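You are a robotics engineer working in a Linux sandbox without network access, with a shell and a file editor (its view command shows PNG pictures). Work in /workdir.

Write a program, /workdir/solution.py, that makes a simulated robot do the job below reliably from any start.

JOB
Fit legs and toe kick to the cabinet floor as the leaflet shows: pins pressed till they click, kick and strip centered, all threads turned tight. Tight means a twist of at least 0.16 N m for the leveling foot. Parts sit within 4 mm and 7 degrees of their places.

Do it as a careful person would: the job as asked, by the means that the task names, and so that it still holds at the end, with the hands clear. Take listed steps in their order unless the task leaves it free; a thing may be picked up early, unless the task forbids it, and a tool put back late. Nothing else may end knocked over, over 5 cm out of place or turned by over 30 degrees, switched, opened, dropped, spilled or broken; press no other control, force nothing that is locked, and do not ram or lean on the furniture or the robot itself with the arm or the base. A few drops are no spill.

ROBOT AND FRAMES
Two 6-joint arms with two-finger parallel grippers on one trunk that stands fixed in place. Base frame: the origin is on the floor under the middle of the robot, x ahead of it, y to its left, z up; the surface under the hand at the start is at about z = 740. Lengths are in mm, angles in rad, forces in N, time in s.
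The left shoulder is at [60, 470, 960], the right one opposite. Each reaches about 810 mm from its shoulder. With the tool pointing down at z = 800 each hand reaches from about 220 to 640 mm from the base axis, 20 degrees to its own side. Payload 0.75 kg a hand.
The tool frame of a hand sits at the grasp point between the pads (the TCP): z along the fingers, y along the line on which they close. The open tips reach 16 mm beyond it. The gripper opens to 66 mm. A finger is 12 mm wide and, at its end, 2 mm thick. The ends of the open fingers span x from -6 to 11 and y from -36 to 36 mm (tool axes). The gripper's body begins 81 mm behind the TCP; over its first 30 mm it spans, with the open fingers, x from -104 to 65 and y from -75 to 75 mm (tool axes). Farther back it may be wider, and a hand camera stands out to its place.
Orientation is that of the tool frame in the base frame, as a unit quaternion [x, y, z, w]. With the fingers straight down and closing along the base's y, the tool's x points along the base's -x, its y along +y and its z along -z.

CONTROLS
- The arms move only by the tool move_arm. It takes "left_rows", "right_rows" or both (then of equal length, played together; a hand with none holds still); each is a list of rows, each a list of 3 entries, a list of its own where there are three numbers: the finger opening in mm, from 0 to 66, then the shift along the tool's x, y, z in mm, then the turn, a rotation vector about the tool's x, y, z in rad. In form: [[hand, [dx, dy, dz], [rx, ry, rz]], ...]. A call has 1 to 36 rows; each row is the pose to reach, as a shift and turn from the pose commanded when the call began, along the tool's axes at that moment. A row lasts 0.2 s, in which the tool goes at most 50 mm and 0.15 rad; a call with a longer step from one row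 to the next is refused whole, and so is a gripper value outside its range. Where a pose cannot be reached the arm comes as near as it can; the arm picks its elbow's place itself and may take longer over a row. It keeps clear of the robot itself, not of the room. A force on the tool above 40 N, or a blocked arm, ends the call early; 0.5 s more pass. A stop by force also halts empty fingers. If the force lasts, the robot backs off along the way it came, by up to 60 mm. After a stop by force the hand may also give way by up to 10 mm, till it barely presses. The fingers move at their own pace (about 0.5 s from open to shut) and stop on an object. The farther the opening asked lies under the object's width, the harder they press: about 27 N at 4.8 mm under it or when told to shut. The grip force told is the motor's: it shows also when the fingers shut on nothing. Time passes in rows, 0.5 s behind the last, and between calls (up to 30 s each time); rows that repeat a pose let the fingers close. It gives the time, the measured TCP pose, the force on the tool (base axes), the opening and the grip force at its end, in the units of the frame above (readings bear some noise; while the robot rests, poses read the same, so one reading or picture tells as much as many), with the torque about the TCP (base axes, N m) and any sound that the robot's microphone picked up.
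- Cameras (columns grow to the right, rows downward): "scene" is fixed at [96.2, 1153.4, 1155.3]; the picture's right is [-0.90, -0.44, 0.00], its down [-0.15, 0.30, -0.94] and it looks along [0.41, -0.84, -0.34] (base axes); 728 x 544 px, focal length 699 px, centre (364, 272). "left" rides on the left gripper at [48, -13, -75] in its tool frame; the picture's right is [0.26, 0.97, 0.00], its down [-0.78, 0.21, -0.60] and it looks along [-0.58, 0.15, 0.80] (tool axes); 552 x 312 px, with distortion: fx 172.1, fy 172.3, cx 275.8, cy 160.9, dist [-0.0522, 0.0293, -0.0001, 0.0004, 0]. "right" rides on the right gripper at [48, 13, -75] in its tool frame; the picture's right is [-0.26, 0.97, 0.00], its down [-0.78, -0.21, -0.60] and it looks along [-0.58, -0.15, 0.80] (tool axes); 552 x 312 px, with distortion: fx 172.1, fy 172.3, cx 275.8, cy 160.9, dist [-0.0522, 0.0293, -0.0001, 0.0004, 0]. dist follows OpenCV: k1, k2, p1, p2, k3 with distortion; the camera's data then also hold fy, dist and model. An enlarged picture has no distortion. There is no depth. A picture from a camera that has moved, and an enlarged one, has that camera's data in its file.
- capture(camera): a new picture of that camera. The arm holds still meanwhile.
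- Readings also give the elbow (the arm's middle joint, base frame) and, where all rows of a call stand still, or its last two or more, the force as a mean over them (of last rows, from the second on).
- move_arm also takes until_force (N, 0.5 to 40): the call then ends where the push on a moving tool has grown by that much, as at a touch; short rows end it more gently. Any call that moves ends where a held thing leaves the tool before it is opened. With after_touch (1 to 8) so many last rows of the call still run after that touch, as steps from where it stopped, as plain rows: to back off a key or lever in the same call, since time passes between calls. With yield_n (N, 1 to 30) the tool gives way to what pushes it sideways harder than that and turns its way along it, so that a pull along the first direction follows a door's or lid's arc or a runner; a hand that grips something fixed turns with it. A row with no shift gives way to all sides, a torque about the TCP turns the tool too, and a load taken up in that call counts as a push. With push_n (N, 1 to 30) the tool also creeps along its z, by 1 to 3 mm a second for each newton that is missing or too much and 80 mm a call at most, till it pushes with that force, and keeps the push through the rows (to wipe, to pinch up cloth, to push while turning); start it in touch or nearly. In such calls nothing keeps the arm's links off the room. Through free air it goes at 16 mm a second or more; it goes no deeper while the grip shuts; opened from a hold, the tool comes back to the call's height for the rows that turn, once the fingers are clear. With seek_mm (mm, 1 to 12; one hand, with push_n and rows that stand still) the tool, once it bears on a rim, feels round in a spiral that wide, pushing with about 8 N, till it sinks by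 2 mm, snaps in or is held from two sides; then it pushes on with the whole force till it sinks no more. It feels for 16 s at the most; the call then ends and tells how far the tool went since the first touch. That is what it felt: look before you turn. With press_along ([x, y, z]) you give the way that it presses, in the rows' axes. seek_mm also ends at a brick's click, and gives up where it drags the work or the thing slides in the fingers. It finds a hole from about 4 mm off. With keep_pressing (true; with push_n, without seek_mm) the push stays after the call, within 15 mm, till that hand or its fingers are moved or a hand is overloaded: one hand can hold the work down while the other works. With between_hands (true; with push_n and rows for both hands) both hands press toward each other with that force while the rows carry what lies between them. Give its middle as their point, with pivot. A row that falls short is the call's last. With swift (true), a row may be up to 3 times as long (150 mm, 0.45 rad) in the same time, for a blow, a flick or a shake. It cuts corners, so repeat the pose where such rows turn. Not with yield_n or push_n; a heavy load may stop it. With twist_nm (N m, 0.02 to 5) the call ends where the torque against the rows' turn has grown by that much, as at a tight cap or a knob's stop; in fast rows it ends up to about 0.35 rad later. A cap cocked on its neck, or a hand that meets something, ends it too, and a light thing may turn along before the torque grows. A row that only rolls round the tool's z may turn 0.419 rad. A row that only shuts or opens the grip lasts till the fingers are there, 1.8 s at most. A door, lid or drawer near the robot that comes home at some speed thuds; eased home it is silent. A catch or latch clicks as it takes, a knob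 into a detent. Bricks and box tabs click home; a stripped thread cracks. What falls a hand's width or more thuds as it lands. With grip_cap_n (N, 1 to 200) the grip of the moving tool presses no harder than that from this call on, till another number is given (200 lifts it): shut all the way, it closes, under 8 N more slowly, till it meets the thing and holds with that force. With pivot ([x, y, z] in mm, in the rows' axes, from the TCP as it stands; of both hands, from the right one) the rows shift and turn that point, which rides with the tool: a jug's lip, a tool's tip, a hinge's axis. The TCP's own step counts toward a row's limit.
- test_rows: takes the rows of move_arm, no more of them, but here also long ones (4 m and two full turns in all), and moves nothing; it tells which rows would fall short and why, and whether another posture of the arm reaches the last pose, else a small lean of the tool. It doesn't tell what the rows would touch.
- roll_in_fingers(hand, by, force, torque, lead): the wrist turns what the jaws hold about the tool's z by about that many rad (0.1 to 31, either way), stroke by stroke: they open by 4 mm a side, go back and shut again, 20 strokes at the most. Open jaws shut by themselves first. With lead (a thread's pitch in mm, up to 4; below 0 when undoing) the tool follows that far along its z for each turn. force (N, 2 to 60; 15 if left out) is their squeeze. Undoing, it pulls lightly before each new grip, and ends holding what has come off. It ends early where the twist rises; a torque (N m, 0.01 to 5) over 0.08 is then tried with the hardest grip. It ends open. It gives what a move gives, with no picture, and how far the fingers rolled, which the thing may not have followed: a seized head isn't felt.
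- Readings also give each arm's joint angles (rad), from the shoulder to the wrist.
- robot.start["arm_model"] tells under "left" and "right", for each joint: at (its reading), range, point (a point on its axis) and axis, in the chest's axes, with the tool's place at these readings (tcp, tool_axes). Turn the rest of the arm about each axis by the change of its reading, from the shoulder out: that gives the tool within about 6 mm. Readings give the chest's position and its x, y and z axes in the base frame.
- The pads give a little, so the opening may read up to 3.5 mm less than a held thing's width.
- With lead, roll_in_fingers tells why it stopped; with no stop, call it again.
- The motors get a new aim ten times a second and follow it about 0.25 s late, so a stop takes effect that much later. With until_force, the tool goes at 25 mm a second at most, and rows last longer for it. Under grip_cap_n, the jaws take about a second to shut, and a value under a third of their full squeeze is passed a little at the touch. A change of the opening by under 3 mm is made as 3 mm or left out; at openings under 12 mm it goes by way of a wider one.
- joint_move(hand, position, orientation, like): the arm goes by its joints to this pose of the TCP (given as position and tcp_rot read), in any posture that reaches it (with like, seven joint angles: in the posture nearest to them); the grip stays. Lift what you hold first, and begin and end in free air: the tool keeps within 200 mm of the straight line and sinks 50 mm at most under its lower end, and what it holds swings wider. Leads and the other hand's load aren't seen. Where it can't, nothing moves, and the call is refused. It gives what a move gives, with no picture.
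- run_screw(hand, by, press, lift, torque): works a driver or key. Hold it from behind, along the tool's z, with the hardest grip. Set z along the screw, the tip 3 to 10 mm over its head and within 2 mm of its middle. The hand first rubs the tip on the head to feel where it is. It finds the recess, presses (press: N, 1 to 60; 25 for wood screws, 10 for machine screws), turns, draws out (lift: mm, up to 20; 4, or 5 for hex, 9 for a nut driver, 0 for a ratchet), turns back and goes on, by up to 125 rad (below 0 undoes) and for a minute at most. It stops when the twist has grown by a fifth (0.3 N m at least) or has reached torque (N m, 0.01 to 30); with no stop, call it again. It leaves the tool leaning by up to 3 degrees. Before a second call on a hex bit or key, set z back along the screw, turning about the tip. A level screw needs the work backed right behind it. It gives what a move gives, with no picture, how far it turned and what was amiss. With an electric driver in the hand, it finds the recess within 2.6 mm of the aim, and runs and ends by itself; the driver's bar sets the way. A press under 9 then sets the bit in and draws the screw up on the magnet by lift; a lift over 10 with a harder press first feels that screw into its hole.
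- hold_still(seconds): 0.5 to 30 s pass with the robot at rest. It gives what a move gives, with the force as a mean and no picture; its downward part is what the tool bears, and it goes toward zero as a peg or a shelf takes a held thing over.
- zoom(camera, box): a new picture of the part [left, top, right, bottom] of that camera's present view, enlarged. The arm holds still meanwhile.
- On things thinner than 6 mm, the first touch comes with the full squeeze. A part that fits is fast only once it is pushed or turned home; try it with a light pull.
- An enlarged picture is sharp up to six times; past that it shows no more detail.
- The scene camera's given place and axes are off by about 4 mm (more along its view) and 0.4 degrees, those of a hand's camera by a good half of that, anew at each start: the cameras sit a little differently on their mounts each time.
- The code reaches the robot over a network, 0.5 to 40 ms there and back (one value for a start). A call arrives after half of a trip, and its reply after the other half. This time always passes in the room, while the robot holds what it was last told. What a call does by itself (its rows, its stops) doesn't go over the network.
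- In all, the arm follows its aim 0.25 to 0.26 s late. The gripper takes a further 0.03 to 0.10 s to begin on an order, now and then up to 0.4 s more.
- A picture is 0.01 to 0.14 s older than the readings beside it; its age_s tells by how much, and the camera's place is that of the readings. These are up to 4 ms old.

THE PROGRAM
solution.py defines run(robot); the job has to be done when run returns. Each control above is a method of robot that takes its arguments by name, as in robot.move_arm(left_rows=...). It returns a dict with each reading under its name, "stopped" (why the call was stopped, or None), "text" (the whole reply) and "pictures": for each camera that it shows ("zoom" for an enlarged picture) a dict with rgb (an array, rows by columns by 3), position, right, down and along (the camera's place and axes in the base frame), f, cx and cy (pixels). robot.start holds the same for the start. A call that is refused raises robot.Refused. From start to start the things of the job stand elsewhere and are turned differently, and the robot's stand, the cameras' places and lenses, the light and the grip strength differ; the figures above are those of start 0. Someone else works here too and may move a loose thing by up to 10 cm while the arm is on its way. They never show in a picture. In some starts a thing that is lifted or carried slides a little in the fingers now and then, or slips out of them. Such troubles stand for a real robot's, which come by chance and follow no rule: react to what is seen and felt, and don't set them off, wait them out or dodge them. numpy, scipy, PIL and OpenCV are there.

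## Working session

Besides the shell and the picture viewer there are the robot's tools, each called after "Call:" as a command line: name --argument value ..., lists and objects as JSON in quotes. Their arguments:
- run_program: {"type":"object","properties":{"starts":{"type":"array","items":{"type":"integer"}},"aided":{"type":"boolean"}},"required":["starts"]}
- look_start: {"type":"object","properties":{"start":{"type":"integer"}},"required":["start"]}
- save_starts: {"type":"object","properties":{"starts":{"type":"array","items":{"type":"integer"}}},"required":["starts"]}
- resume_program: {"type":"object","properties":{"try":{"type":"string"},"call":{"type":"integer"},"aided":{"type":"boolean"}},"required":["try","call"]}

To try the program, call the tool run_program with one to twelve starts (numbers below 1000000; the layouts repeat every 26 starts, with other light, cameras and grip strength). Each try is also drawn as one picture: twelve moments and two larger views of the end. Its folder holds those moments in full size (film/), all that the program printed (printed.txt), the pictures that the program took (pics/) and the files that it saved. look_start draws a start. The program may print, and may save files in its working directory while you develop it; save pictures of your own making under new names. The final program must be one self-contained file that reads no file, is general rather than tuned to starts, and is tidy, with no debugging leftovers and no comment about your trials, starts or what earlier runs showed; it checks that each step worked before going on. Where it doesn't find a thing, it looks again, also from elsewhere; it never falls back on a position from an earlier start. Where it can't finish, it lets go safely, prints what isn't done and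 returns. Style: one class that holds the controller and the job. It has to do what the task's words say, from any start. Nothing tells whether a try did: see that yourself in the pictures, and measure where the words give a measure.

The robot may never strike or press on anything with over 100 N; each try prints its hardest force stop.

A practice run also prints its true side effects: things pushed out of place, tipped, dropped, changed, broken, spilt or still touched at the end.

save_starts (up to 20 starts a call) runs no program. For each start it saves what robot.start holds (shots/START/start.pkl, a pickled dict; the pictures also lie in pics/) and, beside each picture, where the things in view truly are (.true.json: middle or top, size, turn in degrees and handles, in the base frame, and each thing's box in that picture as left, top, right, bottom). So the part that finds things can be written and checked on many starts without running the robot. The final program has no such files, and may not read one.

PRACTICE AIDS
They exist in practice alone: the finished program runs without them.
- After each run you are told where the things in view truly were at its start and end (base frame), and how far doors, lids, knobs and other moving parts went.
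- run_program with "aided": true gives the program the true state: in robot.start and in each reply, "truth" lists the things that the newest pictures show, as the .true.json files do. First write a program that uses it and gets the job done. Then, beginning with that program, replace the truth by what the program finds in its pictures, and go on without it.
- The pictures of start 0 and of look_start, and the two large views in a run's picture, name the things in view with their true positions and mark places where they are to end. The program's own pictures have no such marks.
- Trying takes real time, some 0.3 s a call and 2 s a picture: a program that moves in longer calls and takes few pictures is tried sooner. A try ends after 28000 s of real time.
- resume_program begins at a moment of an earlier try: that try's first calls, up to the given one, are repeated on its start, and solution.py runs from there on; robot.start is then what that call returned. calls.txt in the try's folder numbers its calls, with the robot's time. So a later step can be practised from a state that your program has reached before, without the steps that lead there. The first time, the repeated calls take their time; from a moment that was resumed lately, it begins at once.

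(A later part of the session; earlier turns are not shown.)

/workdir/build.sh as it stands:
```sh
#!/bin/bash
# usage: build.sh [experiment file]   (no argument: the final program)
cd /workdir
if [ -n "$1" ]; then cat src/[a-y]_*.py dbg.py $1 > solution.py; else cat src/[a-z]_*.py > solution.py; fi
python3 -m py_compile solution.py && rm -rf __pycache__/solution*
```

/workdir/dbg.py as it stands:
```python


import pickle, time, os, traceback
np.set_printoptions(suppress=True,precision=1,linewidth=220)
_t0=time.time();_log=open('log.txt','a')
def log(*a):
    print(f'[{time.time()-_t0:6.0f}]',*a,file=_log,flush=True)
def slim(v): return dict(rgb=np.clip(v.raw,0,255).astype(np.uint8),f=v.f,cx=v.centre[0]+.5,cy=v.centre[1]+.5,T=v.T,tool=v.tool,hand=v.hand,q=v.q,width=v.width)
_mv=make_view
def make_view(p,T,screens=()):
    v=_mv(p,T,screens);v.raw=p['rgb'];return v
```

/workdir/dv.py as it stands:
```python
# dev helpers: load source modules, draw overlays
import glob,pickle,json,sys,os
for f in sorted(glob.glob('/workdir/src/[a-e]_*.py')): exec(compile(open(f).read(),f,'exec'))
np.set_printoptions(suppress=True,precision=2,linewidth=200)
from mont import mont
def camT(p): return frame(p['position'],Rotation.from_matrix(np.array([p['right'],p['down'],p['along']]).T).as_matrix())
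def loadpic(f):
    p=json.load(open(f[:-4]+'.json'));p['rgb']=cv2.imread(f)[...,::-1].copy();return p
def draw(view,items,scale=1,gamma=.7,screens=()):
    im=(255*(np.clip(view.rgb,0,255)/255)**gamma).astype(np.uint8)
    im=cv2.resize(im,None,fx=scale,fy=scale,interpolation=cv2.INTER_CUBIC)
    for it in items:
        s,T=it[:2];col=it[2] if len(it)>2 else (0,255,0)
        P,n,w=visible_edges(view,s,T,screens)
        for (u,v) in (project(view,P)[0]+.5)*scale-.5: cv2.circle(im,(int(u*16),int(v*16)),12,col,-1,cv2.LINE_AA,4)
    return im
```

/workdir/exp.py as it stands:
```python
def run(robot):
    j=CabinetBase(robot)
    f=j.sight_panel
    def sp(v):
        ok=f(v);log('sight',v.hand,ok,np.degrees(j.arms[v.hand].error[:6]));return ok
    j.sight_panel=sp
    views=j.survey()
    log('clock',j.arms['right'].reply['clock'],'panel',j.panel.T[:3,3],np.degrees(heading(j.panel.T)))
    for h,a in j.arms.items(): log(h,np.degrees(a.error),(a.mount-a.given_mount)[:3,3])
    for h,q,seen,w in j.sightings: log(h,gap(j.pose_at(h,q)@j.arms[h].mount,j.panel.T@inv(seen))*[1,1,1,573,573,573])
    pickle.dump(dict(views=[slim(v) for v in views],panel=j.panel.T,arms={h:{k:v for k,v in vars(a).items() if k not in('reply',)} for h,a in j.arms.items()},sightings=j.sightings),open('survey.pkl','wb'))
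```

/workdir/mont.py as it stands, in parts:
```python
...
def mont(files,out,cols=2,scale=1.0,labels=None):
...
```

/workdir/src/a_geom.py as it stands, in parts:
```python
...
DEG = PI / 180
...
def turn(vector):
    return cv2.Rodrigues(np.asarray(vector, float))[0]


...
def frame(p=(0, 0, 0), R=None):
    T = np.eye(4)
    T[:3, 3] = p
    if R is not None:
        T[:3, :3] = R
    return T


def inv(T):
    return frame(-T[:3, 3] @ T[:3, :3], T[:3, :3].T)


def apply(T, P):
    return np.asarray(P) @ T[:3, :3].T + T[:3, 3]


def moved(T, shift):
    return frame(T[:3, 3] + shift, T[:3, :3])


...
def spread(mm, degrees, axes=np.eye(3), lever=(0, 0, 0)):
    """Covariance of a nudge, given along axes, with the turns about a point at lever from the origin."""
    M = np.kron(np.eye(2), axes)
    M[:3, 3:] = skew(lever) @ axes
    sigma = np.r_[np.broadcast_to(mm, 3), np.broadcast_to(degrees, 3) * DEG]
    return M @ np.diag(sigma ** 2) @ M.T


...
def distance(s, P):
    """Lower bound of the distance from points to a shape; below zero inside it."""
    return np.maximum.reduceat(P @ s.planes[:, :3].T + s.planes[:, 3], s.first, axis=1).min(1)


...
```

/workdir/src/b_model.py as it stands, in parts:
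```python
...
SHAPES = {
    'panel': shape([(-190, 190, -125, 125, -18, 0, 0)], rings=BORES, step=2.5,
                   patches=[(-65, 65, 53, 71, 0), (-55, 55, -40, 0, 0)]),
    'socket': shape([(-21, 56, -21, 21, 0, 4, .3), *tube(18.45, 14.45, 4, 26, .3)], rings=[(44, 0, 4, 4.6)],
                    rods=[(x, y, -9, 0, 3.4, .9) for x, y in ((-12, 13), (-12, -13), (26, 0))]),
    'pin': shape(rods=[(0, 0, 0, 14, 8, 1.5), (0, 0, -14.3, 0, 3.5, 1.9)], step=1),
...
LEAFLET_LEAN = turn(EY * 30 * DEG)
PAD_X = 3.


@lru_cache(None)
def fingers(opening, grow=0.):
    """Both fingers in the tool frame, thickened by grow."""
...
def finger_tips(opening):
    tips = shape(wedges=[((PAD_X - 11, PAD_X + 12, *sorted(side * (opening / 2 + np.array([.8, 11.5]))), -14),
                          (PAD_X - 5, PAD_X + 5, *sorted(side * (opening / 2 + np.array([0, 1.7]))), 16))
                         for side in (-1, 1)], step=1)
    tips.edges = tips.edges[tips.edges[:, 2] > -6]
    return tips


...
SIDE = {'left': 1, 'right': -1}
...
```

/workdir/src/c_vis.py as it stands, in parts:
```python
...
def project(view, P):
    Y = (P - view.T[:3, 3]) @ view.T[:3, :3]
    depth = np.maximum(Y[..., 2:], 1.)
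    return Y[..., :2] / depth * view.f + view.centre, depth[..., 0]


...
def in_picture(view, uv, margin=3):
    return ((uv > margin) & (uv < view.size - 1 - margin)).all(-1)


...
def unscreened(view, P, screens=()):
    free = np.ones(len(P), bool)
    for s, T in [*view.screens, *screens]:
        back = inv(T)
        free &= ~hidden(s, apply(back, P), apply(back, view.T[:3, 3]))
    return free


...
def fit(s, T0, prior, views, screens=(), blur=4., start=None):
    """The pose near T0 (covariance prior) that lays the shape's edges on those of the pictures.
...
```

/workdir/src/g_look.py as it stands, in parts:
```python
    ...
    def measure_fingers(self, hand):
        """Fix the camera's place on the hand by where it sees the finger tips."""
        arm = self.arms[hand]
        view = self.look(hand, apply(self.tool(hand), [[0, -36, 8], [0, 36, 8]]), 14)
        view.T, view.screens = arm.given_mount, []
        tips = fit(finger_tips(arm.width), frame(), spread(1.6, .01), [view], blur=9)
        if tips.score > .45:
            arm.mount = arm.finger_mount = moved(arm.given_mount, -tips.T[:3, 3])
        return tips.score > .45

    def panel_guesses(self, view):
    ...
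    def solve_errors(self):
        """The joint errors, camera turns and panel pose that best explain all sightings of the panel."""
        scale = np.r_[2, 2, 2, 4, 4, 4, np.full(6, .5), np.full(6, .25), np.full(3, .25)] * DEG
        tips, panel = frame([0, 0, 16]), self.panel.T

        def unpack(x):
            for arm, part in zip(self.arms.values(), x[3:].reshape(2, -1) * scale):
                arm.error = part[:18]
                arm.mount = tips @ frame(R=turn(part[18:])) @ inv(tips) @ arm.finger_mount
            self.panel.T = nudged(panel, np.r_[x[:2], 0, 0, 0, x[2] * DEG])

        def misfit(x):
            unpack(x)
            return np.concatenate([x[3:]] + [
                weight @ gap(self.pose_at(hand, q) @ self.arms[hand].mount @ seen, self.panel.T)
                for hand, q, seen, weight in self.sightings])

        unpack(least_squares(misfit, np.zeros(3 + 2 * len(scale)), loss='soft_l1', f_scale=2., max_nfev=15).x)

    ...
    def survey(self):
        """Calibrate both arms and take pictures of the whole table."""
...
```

View /workdir/tmp/a.png

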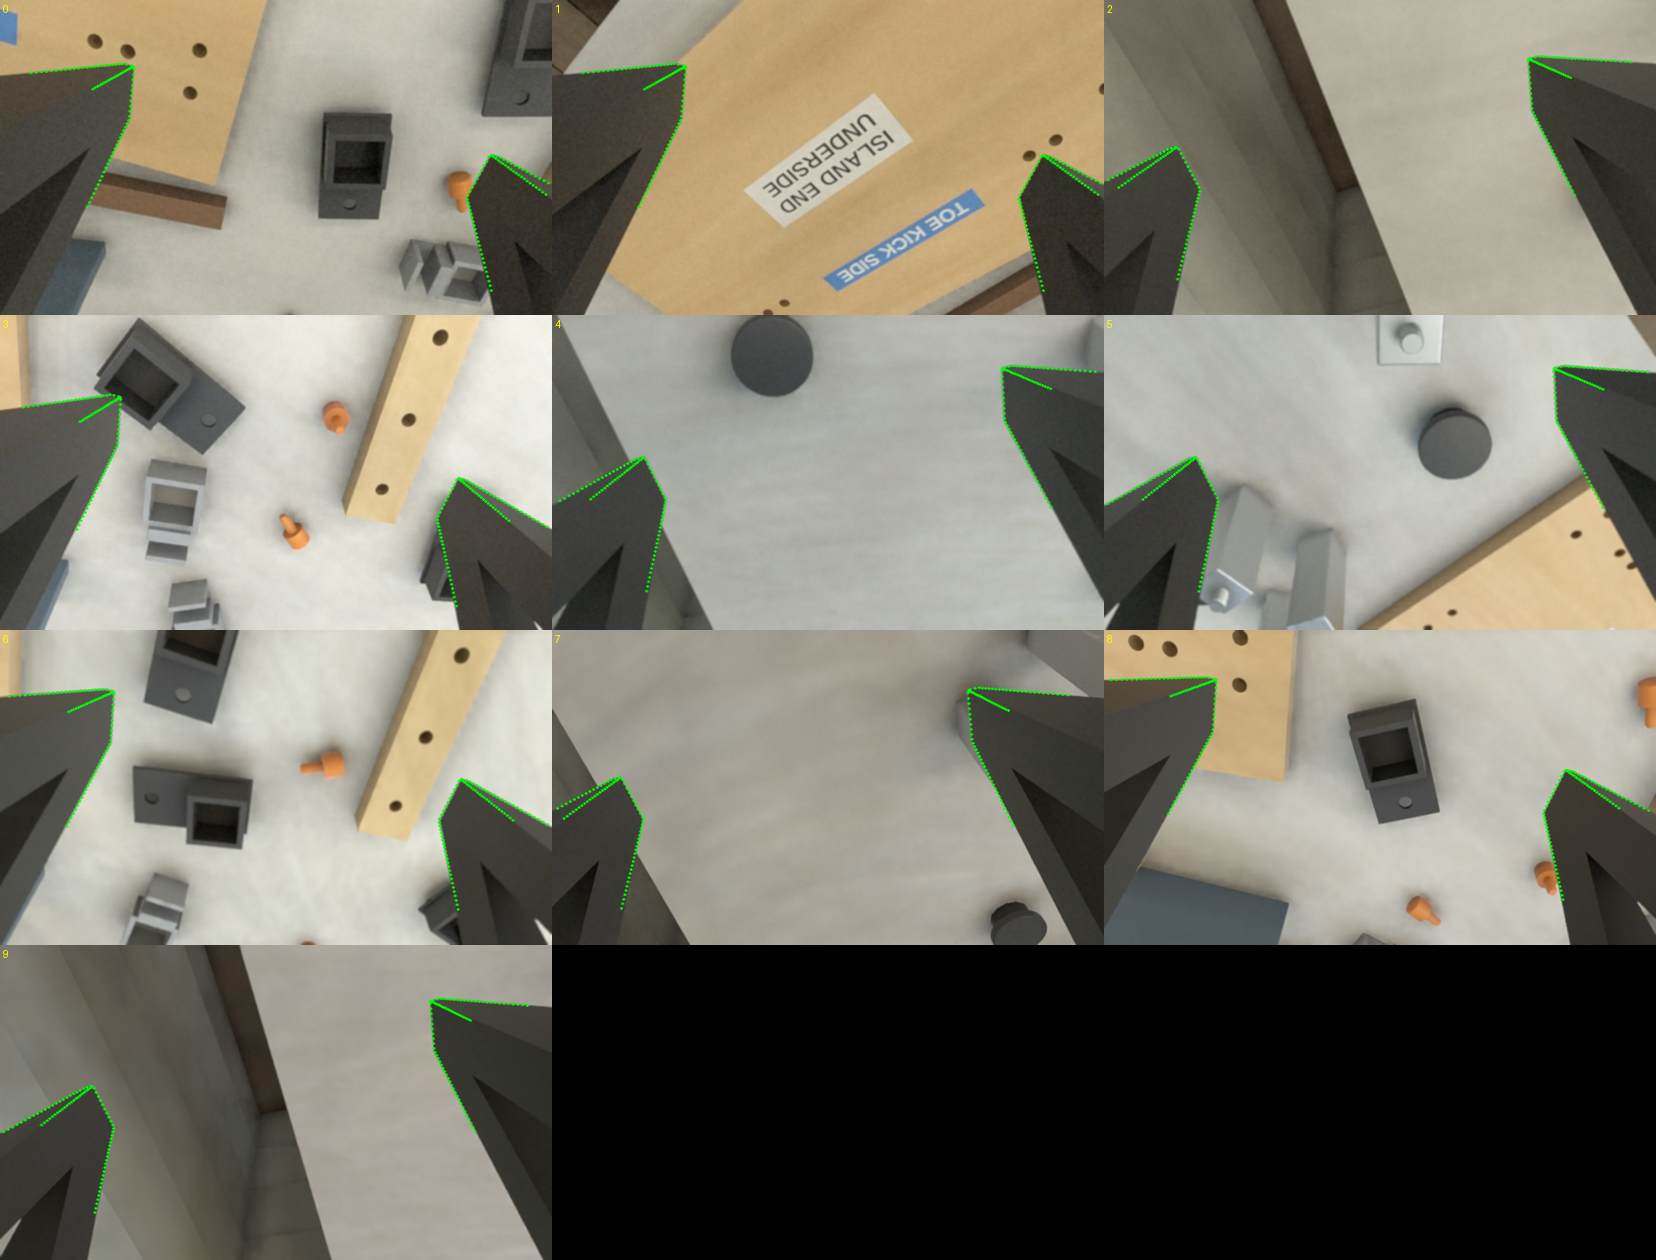

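```bash
cd /workdir && python3 - <<'E'
s=open('src/g_look.py').read()
s=s.replace('''        tips = fit(finger_tips(arm.width), frame(), spread(1.6, .01), [view], blur=9)
        if tips.score > .45:
            arm.mount = arm.finger_mount = moved(arm.given_mount, -tips.T[:3, 3])
        return tips.score > .45
''','''        model, prior = finger_tips(arm.width), spread(2.5, .2, lever=FINGER_TIP)
        tips = max((fit(model, frame(), prior, [view], blur=9, start=frame([x, y, 0]))
                    for x in (-2.5, 0, 2.5) for y in (-2.5, 0, 2.5)), key=lambda found: found.score)
        if tips.score > .6:
            arm.mount = arm.finger_mount = moved(arm.given_mount, FINGER_TIP - apply(tips.T, FINGER_TIP))
        return tips.score > .6
''')
s=s.replace('''        scale = np.r_[2, 2, 2, 4, 4, 4, np.full(6, .5), np.full(6, .25), np.full(3, .25)] * DEG
        tips, panel = frame([0, 0, 16]), self.panel.T
''','''        scale = np.r_[np.r_[2, 2, 2, 4, 4, 4, np.full(6, .5), np.full(6, .25), np.full(3, .25)] * DEG, .15, .15, .3]
        tips, panel = frame(FINGER_TIP), self.panel.T
''')
s=s.replace("arm.mount = tips @ frame(R=turn(part[18:])) @ inv(tips) @ arm.finger_mount","arm.mount = tips @ frame(part[21:], turn(part[18:21])) @ inv(tips) @ arm.finger_mount")
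open('src/g_look.py','w').write(s)
s=open('src/b_model.py').read()
s=s.replace("PAD_X = 3.\n","PAD_X = 3.\nFINGER_TIP = np.array([PAD_X, 0, 16])\n")
open('src/b_model.py','w').write(s)
E
head -c 900 shots/0/pics/*scene.true.json; ./build.sh exp.py
```

```text
{"time_s": 0.0, "things": [{"name": "cabinet floor panel", "centre": [410.0, 203.0, 749.0], "size": [380.0, 250.0, 18.0], "yaw": -94.0, "tilt": 0, "foot_top_z": [740.0, 758.0], "box": [318, 249, 571, 373]}, {"name": "leg socket", "centre": [308.0, 474.0, 757.0], "size": [77.0, 42.0, 35.0], "yaw": 5.0, "tilt": 0, "foot_top_z": [740.0, 775.0], "box": [424, 369, 499, 415]}, {"name": "square leg", "centre": [484.0, -93.0, 791.0], "size": [28.0, 28.0, 102.0], "yaw": -161.0, "tilt": 0, "foot_top_z": [740.0, 842.0], "box": [463, 195, 480, 249]}, {"name": "leg socket", "centre": [422.0, 544.0, 757.0], "size": [77.0, 42.0, 35.0], "yaw": 14.0, "tilt": 0, "foot_top_z": [740.0, 775.0], "box": [306, 373, 382, 419]}, {"name": "square leg", "centre": [633.0, -152.0, 791.0], "size": [28.0, 28.0, 102.0], "yaw": 103.0, "tilt": 0, "foot_top_z": [740.0, 842.0], "box": [403, 181, 419, 231]}, {"name": "leg so
```

Call:
run_program --starts '[1,3,4,7]'

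```text
start 1: the program ran to its end; ended at 78 s after 59 calls; force stops 0; side effects: none; picture: runs/012_start1/film.png
truly, at the start (base frame, mm): cabinet floor panel middle [422.0, 205.0, 749.0], turned -88.0 degrees; leg socket middle [402.0, 460.0, 757.0], turned -21.0 degrees; square leg middle [394.0, -70.0, 791.0], turned 114.0 degrees; leg socket middle [359.0, 543.0, 757.0], turned 3.0 degrees; square leg middle [584.0, -63.0, 791.0], turned 178.0 degrees; leg socket middle [504.0, 455.0, 757.0], turned 90.0 degrees; square leg middle [467.0, -218.0, 791.0], turned -145.0 degrees; leg socket middle [486.0, 550.0, 757.0], turned 9.0 degrees; square leg middle [600.0, -250.0, 791.0], turned 86.0 degrees; toe kick clip middle [657.0, 567.0, 754.0], turned 8.0 degrees; toe kick clip middle [679.0, 480.0, 754.0], turned 62.0 degrees; toe kick middle [641.0, 180.0, 786.0], turned -96.0 degrees; sealing strip middle [578.0, 200.0, 748.0], turned -90.0 degrees; locking pin middle [442.0, 699.0, 748.0], turned -142.0 degrees; leveling foot middle [661.0, -112.0, 752.0], turned 152.0 degrees; locking pin middle [610.0, 665.0, 748.0], turned -22.0 degrees
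truly, at the end (base frame, mm): cabinet floor panel middle [422.0, 205.0, 749.0], turned -88.0 degrees; leg socket middle [402.0, 460.0, 757.0], turned -21.0 degrees; square leg middle [394.0, -70.0, 791.0], turned 114.0 degrees; leg socket middle [359.0, 543.0, 757.0], turned 3.0 degrees; square leg middle [584.0, -63.0, 791.0], turned 178.0 degrees; leg socket middle [504.0, 455.0, 757.0], turned 90.0 degrees; square leg middle [467.0, -218.0, 791.0], turned -145.0 degrees; leg socket middle [486.0, 550.0, 757.0], turned 9.0 degrees; square leg middle [600.0, -250.0, 791.0], turned 86.0 degrees; toe kick clip middle [657.0, 567.0, 754.0], turned 8.0 degrees; toe kick clip middle [679.0, 480.0, 754.0], turned 62.0 degrees; toe kick middle [641.0, 180.0, 786.0], turned -96.0 degrees; sealing strip middle [578.0, 200.0, 748.0], turned -90.0 degrees; locking pin middle [442.0, 699.0, 748.0], turned -142.0 degrees; leveling foot middle [661.0, -112.0, 752.0], turned 152.0 degrees; locking pin middle [610.0, 665.0, 748.0], turned -22.0 degrees

start 3: the program ran to its end; ended at 75 s after 58 calls; force stops 0; side effects: none; picture: runs/012_start3/film.png
truly, at the start (base frame, mm): cabinet floor panel middle [408.0, 102.0, 749.0], turned -94.0 degrees; leg socket middle [307.0, 358.0, 757.0], turned -12.0 degrees; square leg middle [315.0, -163.0, 791.0], turned -155.0 degrees; leg socket middle [344.0, 426.0, 757.0], turned 1.0 degrees; square leg middle [510.0, -146.0, 791.0], turned 163.0 degrees; leg socket middle [487.0, 373.0, 757.0], turned -37.0 degrees; square leg middle [504.0, -284.0, 791.0], turned -51.0 degrees; leg socket middle [463.0, 632.0, 757.0], turned 22.0 degrees; square leg middle [298.0, -260.0, 791.0], turned -24.0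 degrees; toe kick clip middle [679.0, 465.0, 754.0], turned 158.0 degrees; toe kick clip middle [724.0, 341.0, 754.0], turned -5.0 degrees; toe kick middle [660.0, 89.0, 786.0], turned -91.0 degrees; sealing strip middle [607.0, 170.0, 748.0], turned -90.0 degrees; locking pin middle [578.0, 636.0, 748.0], turned -171.0 degrees; leveling foot middle [439.0, -429.0, 752.0], turned -22.0 degrees; locking pin middle [447.0, 478.0, 748.0], turned -154.0 degrees
truly, at the end (base frame, mm): cabinet floor panel middle [408.0, 102.0, 749.0], turned -94.0 degrees; leg socket middle [307.0, 358.0, 757.0], turned -12.0 degrees; square leg middle [315.0, -163.0, 791.0], turned -155.0 degrees; leg socket middle [344.0, 426.0, 757.0], turned 1.0 degrees; square leg middle [510.0, -146.0, 791.0], turned 163.0 degrees; leg socket middle [487.0, 373.0, 757.0], turned -37.0 degrees; square leg middle [504.0, -284.0, 791.0], turned -51.0 degrees; leg socket middle [463.0, 632.0, 757.0], turned 22.0 degrees; square leg middle [298.0, -260.0, 791.0], turned -24.0 degrees; toe kick clip middle [679.0, 465.0, 754.0], turned 158.0 degrees; toe kick clip middle [724.0, 341.0, 754.0], turned -5.0 degrees; toe kick middle [660.0, 89.0, 786.0], turned -91.0 degrees; sealing strip middle [607.0, 170.0, 748.0], turned -90.0 degrees; locking pin middle [578.0, 636.0, 748.0], turned -171.0 degrees; leveling foot middle [439.0, -429.0, 752.0], turned -22.0 degrees; locking pin middle [447.0, 478.0, 748.0], turned -154.0 degrees

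start 4: the program ran to its end; ended at 76 s after 59 calls; force stops 0; side effects: none; picture: runs/012_start4/film.png
truly, at the start (base frame, mm): cabinet floor panel middle [403.0, 222.0, 749.0], turned -91.0 degrees; leg socket middle [343.0, 455.0, 757.0], turned 0.0 degrees; square leg middle [519.0, -29.0, 791.0], turned 89.0 degrees; leg socket middle [476.0, 679.0, 757.0], turned -175.0 degrees; square leg middle [293.0, -148.0, 791.0], turned -33.0 degrees; leg socket middle [460.0, 514.0, 757.0], turned -98.0 degrees; square leg middle [463.0, -111.0, 791.0], turned 107.0 degrees; leg socket middle [558.0, 467.0, 757.0], turned -1.0 degrees; square leg middle [287.0, -250.0, 791.0], turned -126.0 degrees; toe kick clip middle [700.0, 370.0, 754.0], turned -16.0 degrees; toe kick clip middle [619.0, 575.0, 754.0], turned 174.0 degrees; toe kick middle [630.0, 223.0, 786.0], turned -94.0 degrees; sealing strip middle [572.0, 230.0, 748.0], turned -92.0 degrees; locking pin middle [665.0, 480.0, 748.0], turned 142.0 degrees; leveling foot middle [449.0, -286.0, 752.0], turned -171.0 degrees; locking pin middle [324.0, 684.0, 748.0], turned -180.0 degrees
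truly, at the end (base frame, mm): cabinet floor panel middle [403.0, 222.0, 749.0], turned -91.0 degrees; leg socket middle [343.0, 455.0, 757.0], turned 0.0 degrees; square leg middle [519.0, -29.0, 791.0], turned 89.0 degrees; leg socket middle [476.0, 679.0, 757.0], turned -175.0 degrees; square leg middle [293.0, -148.0, 791.0], turned -33.0 degrees; leg socket middle [460.0, 514.0, 757.0], turned -98.0 degrees; square leg middle [463.0, -111.0, 791.0], turned 107.0 degrees; leg socket middle [558.0, 467.0, 757.0], turned -1.0 degrees; square leg middle [287.0, -250.0, 791.0], turned -126.0 degrees; toe kick clip middle [700.0, 370.0, 754.0], turned -16.0 degrees; toe kick clip middle [619.0, 575.0, 754.0], turned 174.0 degrees; toe kick middle [630.0, 223.0, 786.0], turned -94.0 degrees; sealing strip middle [572.0, 230.0, 748.0], turned -92.0 degrees; locking pin middle [665.0, 480.0, 748.0], turned 142.0 degrees; leveling foot middle [449.0, -286.0, 752.0], turned -171.0 degrees; locking pin middle [324.0, 684.0, 748.0], turned -180.0 degrees

start 7: the program ran to its end; ended at 76 s after 58 calls; force stops 0; side effects: none; picture: runs/012_start7/film.png
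truly, at the start (base frame, mm): cabinet floor panel middle [374.0, 137.0, 749.0], turned -91.0 degrees; leg socket middle [272.0, 455.0, 757.0], turned -110.0 degrees; square leg middle [399.0, -229.0, 791.0], turned 40.0 degrees; leg socket middle [356.0, 628.0, 757.0], turned -14.0 degrees; square leg middle [394.0, -104.0, 791.0], turned 143.0 degrees; leg socket middle [652.0, 284.0, 757.0], turned 68.0 degrees; square leg middle [588.0, -73.0, 791.0], turned -27.0 degrees; leg socket middle [444.0, 476.0, 757.0], turned -23.0 degrees; square leg middle [300.0, -107.0, 791.0], turned 106.0 degrees; toe kick clip middle [639.0, 393.0, 754.0], turned -60.0 degrees; toe kick clip middle [569.0, 568.0, 754.0], turned -176.0 degrees; toe kick middle [578.0, 154.0, 786.0], turned -91.0 degrees; sealing strip middle [528.0, 150.0, 748.0], turned -90.0 degrees; locking pin middle [430.0, 659.0, 748.0], turned 139.0 degrees; leveling foot middle [307.0, -236.0, 752.0], turned 131.0 degrees; locking pin middle [357.0, 393.0, 748.0], turned -92.0 degrees
truly, at the end (base frame, mm): cabinet floor panel middle [374.0, 137.0, 749.0], turned -91.0 degrees; leg socket middle [272.0, 455.0, 757.0], turned -110.0 degrees; square leg middle [399.0, -229.0, 791.0], turned 40.0 degrees; leg socket middle [356.0, 628.0, 757.0], turned -14.0 degrees; square leg middle [394.0, -104.0, 791.0], turned 143.0 degrees; leg socket middle [652.0, 284.0, 757.0], turned 68.0 degrees; square leg middle [588.0, -73.0, 791.0], turned -27.0 degrees; leg socket middle [444.0, 476.0, 757.0], turned -23.0 degrees; square leg middle [300.0, -107.0, 791.0], turned 106.0 degrees; toe kick clip middle [639.0, 393.0, 754.0], turned -60.0 degrees; toe kick clip middle [569.0, 568.0, 754.0], turned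 -176.0 degrees; toe kick middle [578.0, 154.0, 786.0], turned -91.0 degrees; sealing strip middle [528.0, 150.0, 748.0], turned -90.0 degrees; locking pin middle [430.0, 659.0, 748.0], turned 139.0 degrees; leveling foot middle [307.0, -236.0, 752.0], turned 131.0 degrees; locking pin middle [357.0, 393.0, 748.0], turned -92.0 degrees
```

```bash
cd /workdir && for s in 1 3 4 7; do grep -v sight runs/012_start$s/log.txt | cut -c9-; done
```

```text
 clock 77.6 panel [430.9 208.8 758. ] -88.00072523870622
 left [-0.2  0.4 -0.3 -1.  -1.8  2.5 -0.2 -0.   0.   0.  -0.  -0.  -0.  -0.  -0.  -0.   0.  -0. ] [-1.2 -2.9 -0. ]
 right [-0.6 -1.  -0.4  2.8 -2.7  1.9 -0.1  0.1  1.3 -0.3 -0.1  0.   0.   0.1  0.1  0.  -0.1  0. ] [-0.7  1.2  0.9]
 left [-0.1  0.4 -0.1  0.  -0.7 -0. ]
 left [-0.3 -0.4  0.1 -0.1  0.1 -0.7]
 left [ 0.4 -1.1  0.5  1.3  0.9  0.5]
 left [ 0.   0.6 -0.1 -1.2  0.5  0.1]
 left [-0.1  0.1  0.2  0.6 -0.6  0. ]
 left [ 0.2  0.   0.  -0.4  0.3  0.3]
 right [-0.5  1.3 -2.4 -5.3  0.9  1.7]
 right [ 0.3  0.3  0.4 -0.1  0.2 -1.2]
 right [-0.2 -0.8 -0.4  1.2 -0.   0.2]
 right [ 0.5 -1.  -0.  -0.3  0.4 -0.6]
 right [-0.7  1.3  1.6  3.8 -2.8 -0. ]
 clock 74.5 panel [404.6 103.9 758. ] -93.74981493810607
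 left [ 0.1 -0.5  0.7  0.2  0.  -0.  -0.3  0.1 -0.1 -0.4 -0.1  0.   0.  -0.   0.   0.1 -0.  -0. ] [ 2.5 -0.4 -0.7]
 right [-1.1 -0.4  1.4  4.9 -1.9  0.  -0.2 -0.  -0.2 -0.1  0.2  0.  -0.  -0.1  0.1  0.  -0.   0. ] [-0.5  3.1  0. ]
 left [-0.4 -0.5 -0.3  0.  -0.3 -0.1]
 left [-0.1 -0.1  0.2  0.4  0.2 -1.5]
 left [-0.1 -0.3  0.2  0.5 -0.   0.8]
 left [ 0.2  0.2 -0.  -0.7  0.2 -0.1]
 left [-0.1  0.1 -0.1  0.5 -0.5  0.2]
 left [ 0.6 -0.1  0.1  0.4  0.4  0.7]
 right [-0.1  0.7  0.2 -0.4 -0.1  0.2]
 right [ 0.5  0.7  0.6 -0.8  0.4 -0. ]
 right [-0.6 -0.7 -0.5  1.  -0.2 -0.6]
 right [-0.4 -0.6 -0.2 -0.  -1.2  0.4]
 right [ 0.3  0.3  0.2 -0.   1.  -0.1]
 clock 76.2 panel [398.7 224.7 758. ] -90.69650298889624
 left [-0.1  0.3  0.1 -0.9  2.1 -4.  -0.1 -0.  -0.  -0.2 -0.   0.   0.  -0.  -0.1  0.  -0.  -0. ] [-0.2  2.1 -2.1]
 right [ 0.4 -0.2  0.6  0.5 -0.9  1.4 -0.2 -0.  -0.1 -0.   0.1  0.   0.  -0.   0.1  0.  -0.   0. ] [ 1.  -2.1 -4.7]
 left [-0.4  0.3 -0.1 -0.1 -0.9 -0.1]
 left [ 0.2  0.1  0.  -0.3  0.5 -0.7]
 left [-0.1  0.1  0.2  0.4  0.5  0.8]
 left [ 0.7  0.2  0.  -0.7  0.7 -0.7]
 left [-0.3 -0.8  0.4  1.  -0.3  0.6]
 left [ 0.1 -0.1  0.   0.1  0.1  0.4]
 right [ 0.  -0.2 -0.  -0.2 -0.3  0.9]
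 right [-0.8 -0.1 -0.  -0.3 -0.4 -0.3]
 right [ 0.4 -0.4 -0.2  1.1  0.4 -0.1]
 right [-0.5  0.7  0.3 -1.1 -1.3 -0.3]
 right [ 0.5 -0.1 -0.1  1.   0.7 -0.2]
 clock 75.9 panel [378.5 129.8 758. ] -91.83503111221137
 left [ 0.3  0.1 -0.2  1.8 -2.7  0.3 -0.1 -0.   0.  -0.2  0.1 -0.  -0.   0.   0.   0.   0.  -0. ] [-0.8  1.  -1. ]
 right [ 0.8 -0.2  0.3 -3.7  0.   2.1 -0.1  0.   0.  -0.1  0.1 -0.  -0.   0.   0.   0.   0.  -0. ] [0.2 0.4 6.9]
 left [-0.6  0.2 -0.  -1.  -0.8 -0.3]
 left [-0.5  0.2 -0.2 -0.4 -0.5 -0.1]
 left [ 0.8 -0.1  0.3  0.5  0.9  0.1]
 left [-0.   0.2  0.1 -0.4  0.7  0.2]
 left [-0.4  0.   0.   0.  -0.9 -0.3]
 left [ 0.   0.1 -0.   0.2 -0.3  0.3]
 right [-0.2 -0.2 -0.4  0.4 -0.7  0.5]
 right [-0.5  1.3  0.4 -0.9 -0.6  0.3]
 right [ 0.3 -1.4 -0.8  1.6  1.   0.2]
 right [ 1.2 -0.1  0.2  0.1  0.9  0.3]
 right [-0.4 -0.6 -0.   1.3  0.2 -1.2]
```

```bash
cd /workdir
cat > t1.py <<'E'
exec(open('dv.py').read())
S=pickle.load(open(f'runs/012_start7/survey.pkl','rb'))
mont([v['rgb'] for i,v in enumerate(S['views']) if i not in (1,2,3,4,13,14,15)][:16],'tmp/a.png',4,.8) if 0 else mont([cv2.resize(v['rgb'],None,fx=.85,fy=.85) for i,v in enumerate(S['views']) if i not in (1,2,3,4,13,14)][:16],'tmp/a.png',4)
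print(len(S['views']))
E
python3 t1.py; cat mont.py
```

```text
22
import sys
from PIL import Image, ImageDraw
def mont(files,out,cols=2,scale=1.0,labels=None):
    ims=[Image.open(f).convert('RGB') if isinstance(f,str) else Image.fromarray(f) for f in files]
    ims=[i.resize((int(i.width*scale),int(i.height*scale)),Image.LANCZOS) for i in ims]
    w=max(i.width for i in ims);h=max(i.height for i in ims)
    rows=(len(ims)+cols-1)//cols
    M=Image.new('RGB',(w*cols,h*rows))
    for k,i in enumerate(ims):
        M.paste(i,((k%cols)*w,(k//cols)*h))
        ImageDraw.Draw(M).text(((k%cols)*w+3,(k//cols)*h+3),labels[k] if labels else (files[k][-28:] if isinstance(files[k],str) else str(k)),fill=(255,255,0))
    M.save(out)
if __name__=='__main__':
    mont(sys.argv[4:],sys.argv[1],int(sys.argv[2]),float(sys.argv[3]))
```

View /workdir/tmp/a.png

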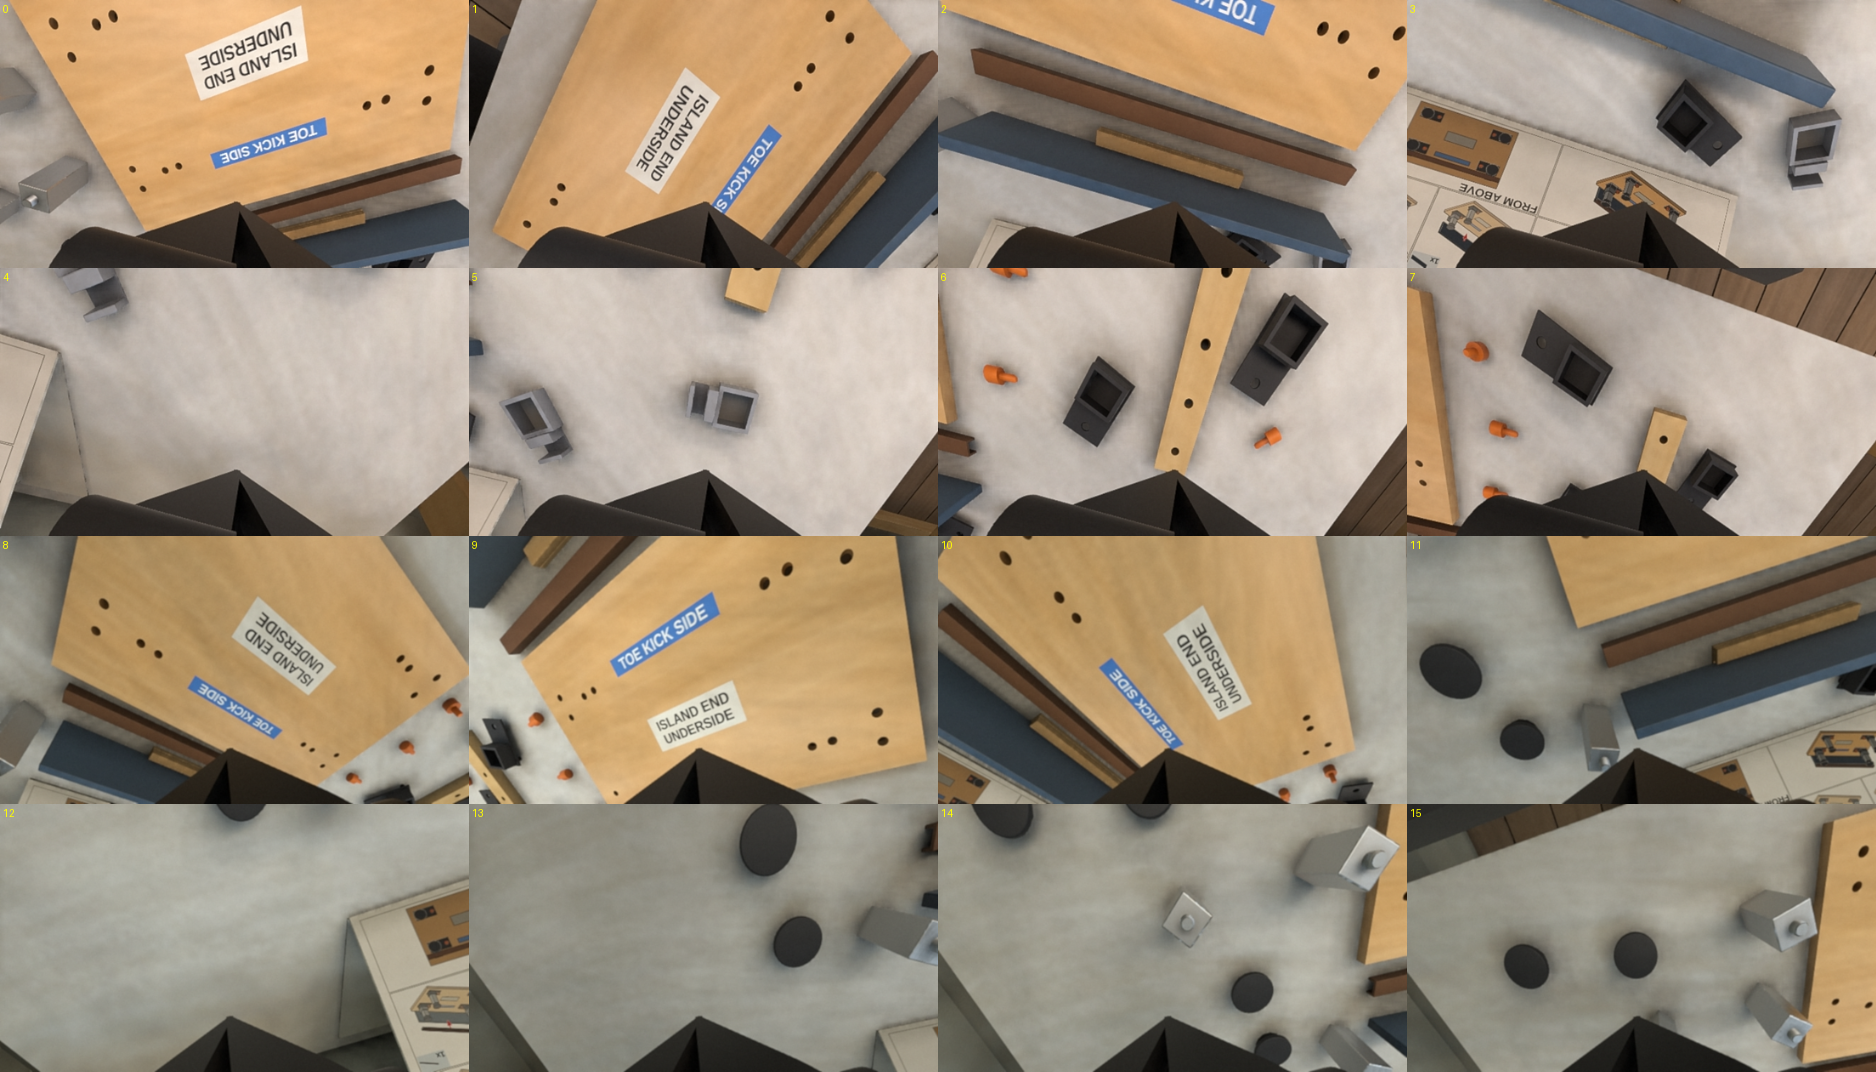

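```bash
cd /workdir && cat >> dv.py <<'E'
def loadviews(run):
    S=pickle.load(open(f'/workdir/runs/{run}/survey.pkl','rb'));V=[]
    for d in S['views']:
        v=make_view(d,d['T'],[(fingers(d['width'],1.5),d['tool'])]);v.hand,v.tool,v.q,v.width=d['hand'],d['tool'],d['q'],d['width'];V.append(v)
    return S,V
def truth(start):
    out={}
    for f in glob.glob(f'/workdir/shots/{start}/pics/*.true.json'):
        for t in json.load(open(f))['things']: out[(t['name'],*t['centre'])]=t
    return list(out.values())
E
cat > t1.py <<'E'
exec(open('dv.py').read())
for st in (1,3,4,7):
  S,V=loadviews(f'012_start{st}');TR=truth(st)
  for hand in SIDE:
    W=[v for v in V if v.hand==hand]
    G=np.array([[x,y,740] for x in range(250,700,15) for y in range(-450,750,15)],float)
    G=G[distance(SHAPES['panel'],apply(inv(S['panel']),G))>10]
    px=np.vstack([v.rgb[tuple(np.rint(project(v,G)[0][in_picture(v,project(v,G)[0])]).astype(int).T[::-1])] for v in W])
    white=np.median(px,0);out=f'{st} {hand} {white.round()} '
    for name,dz in (('leg socket',-4),('square leg',0),('toe kick clip',0),('toe kick',20),('sealing strip',7),('locking pin',0),('leveling foot',10),('cabinet floor panel',9)):
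      c=[]
      for t in TR:
        if t['name']!=name: continue
        P=np.array([t['centre']])+[0,0,dz]+(S['panel'][:3,3]-[*[u for u in TR if 'panel' in u['name']][0]['centre'][:2],758])*(name in('toe kick','sealing strip'))+(name[0]=='c')*np.array([0,120,0])
        for v in W:
          uv=project(v,P)[0]
          if in_picture(v,uv)[0] and unscreened(v,P)[0]: c.append((v.rgb[int(uv[0,1]),int(uv[0,0])]+2)/white)
      if c:
        c=np.array(c);f=np.c_[c.mean(1),np.log(c[:,0]/c[:,2]),np.log(c[:,0]/c[:,1])]
        if name=='locking pin': f=f[f[:,1]>.4]
        if len(f): out+=name.split()[-1]+' %.2f %.2f %.2f|'%tuple(np.median(f,0))
    print(out)
E
python3 t1.py
```

```text
1 left [124. 117. 102.] socket 0.37 -0.03 -0.00|leg 0.87 -0.06 -0.02|clip 0.77 -0.17 -0.07|kick 0.50 -0.39 -0.19|strip 0.53 0.48 0.28|pin 0.98 1.19 0.55|foot 0.76 -0.13 -0.05|panel 1.17 0.48 0.17|
1 right [119. 105.  90.] socket 0.24 -0.01 0.02|leg 0.87 -0.05 -0.02|clip 0.85 -0.10 -0.02|strip 0.56 0.49 0.29|foot 0.42 -0.11 -0.01|panel 1.27 0.47 0.18|
3 left [167. 157. 139.] socket 0.09 0.10 0.03|clip 0.60 -0.08 -0.03|kick 0.40 -0.30 -0.14|strip 0.45 0.57 0.31|pin 0.62 1.08 0.54|panel 0.98 0.55 0.20|
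3 right [140. 130. 112.] socket 0.25 -0.13 -0.02|leg 0.84 -0.08 -0.01|clip 0.71 -0.11 -0.01|strip 0.49 0.56 0.31|pin 0.60 0.44 0.28|foot 0.28 -0.06 -0.00|panel 1.17 0.54 0.21|
4 left [99. 95. 83.] socket 0.42 -0.16 -0.06|leg 0.89 -0.03 -0.00|clip 0.90 -0.18 -0.06|kick 0.47 -0.27 -0.12|strip 0.60 0.50 0.28|pin 0.96 1.16 0.54|panel 1.37 0.43 0.16|
4 right [143. 137. 118.] socket 0.23 -0.12 -0.03|leg 0.94 -0.08 -0.00|clip 0.60 -0.26 -0.10|kick 0.45 -0.36 -0.15|strip 0.57 0.53 0.31|foot 0.35 -0.09 -0.01|panel 1.22 0.40 0.18|
7 left [140. 125. 113.] socket 0.34 -0.09 -0.02|leg 0.93 0.02 0.01|clip 0.48 -0.21 -0.08|kick 0.54 -0.37 -0.18|strip 0.61 0.51 0.27|pin 0.98 1.00 0.49|panel 1.32 0.45 0.15|
7 right [136. 134. 120.] socket 0.38 -0.19 -0.07|leg 0.79 -0.03 0.00|kick 0.46 -0.30 -0.12|strip 0.53 0.55 0.32|foot 0.39 -0.07 -0.01|panel 1.15 0.51 0.20|
```

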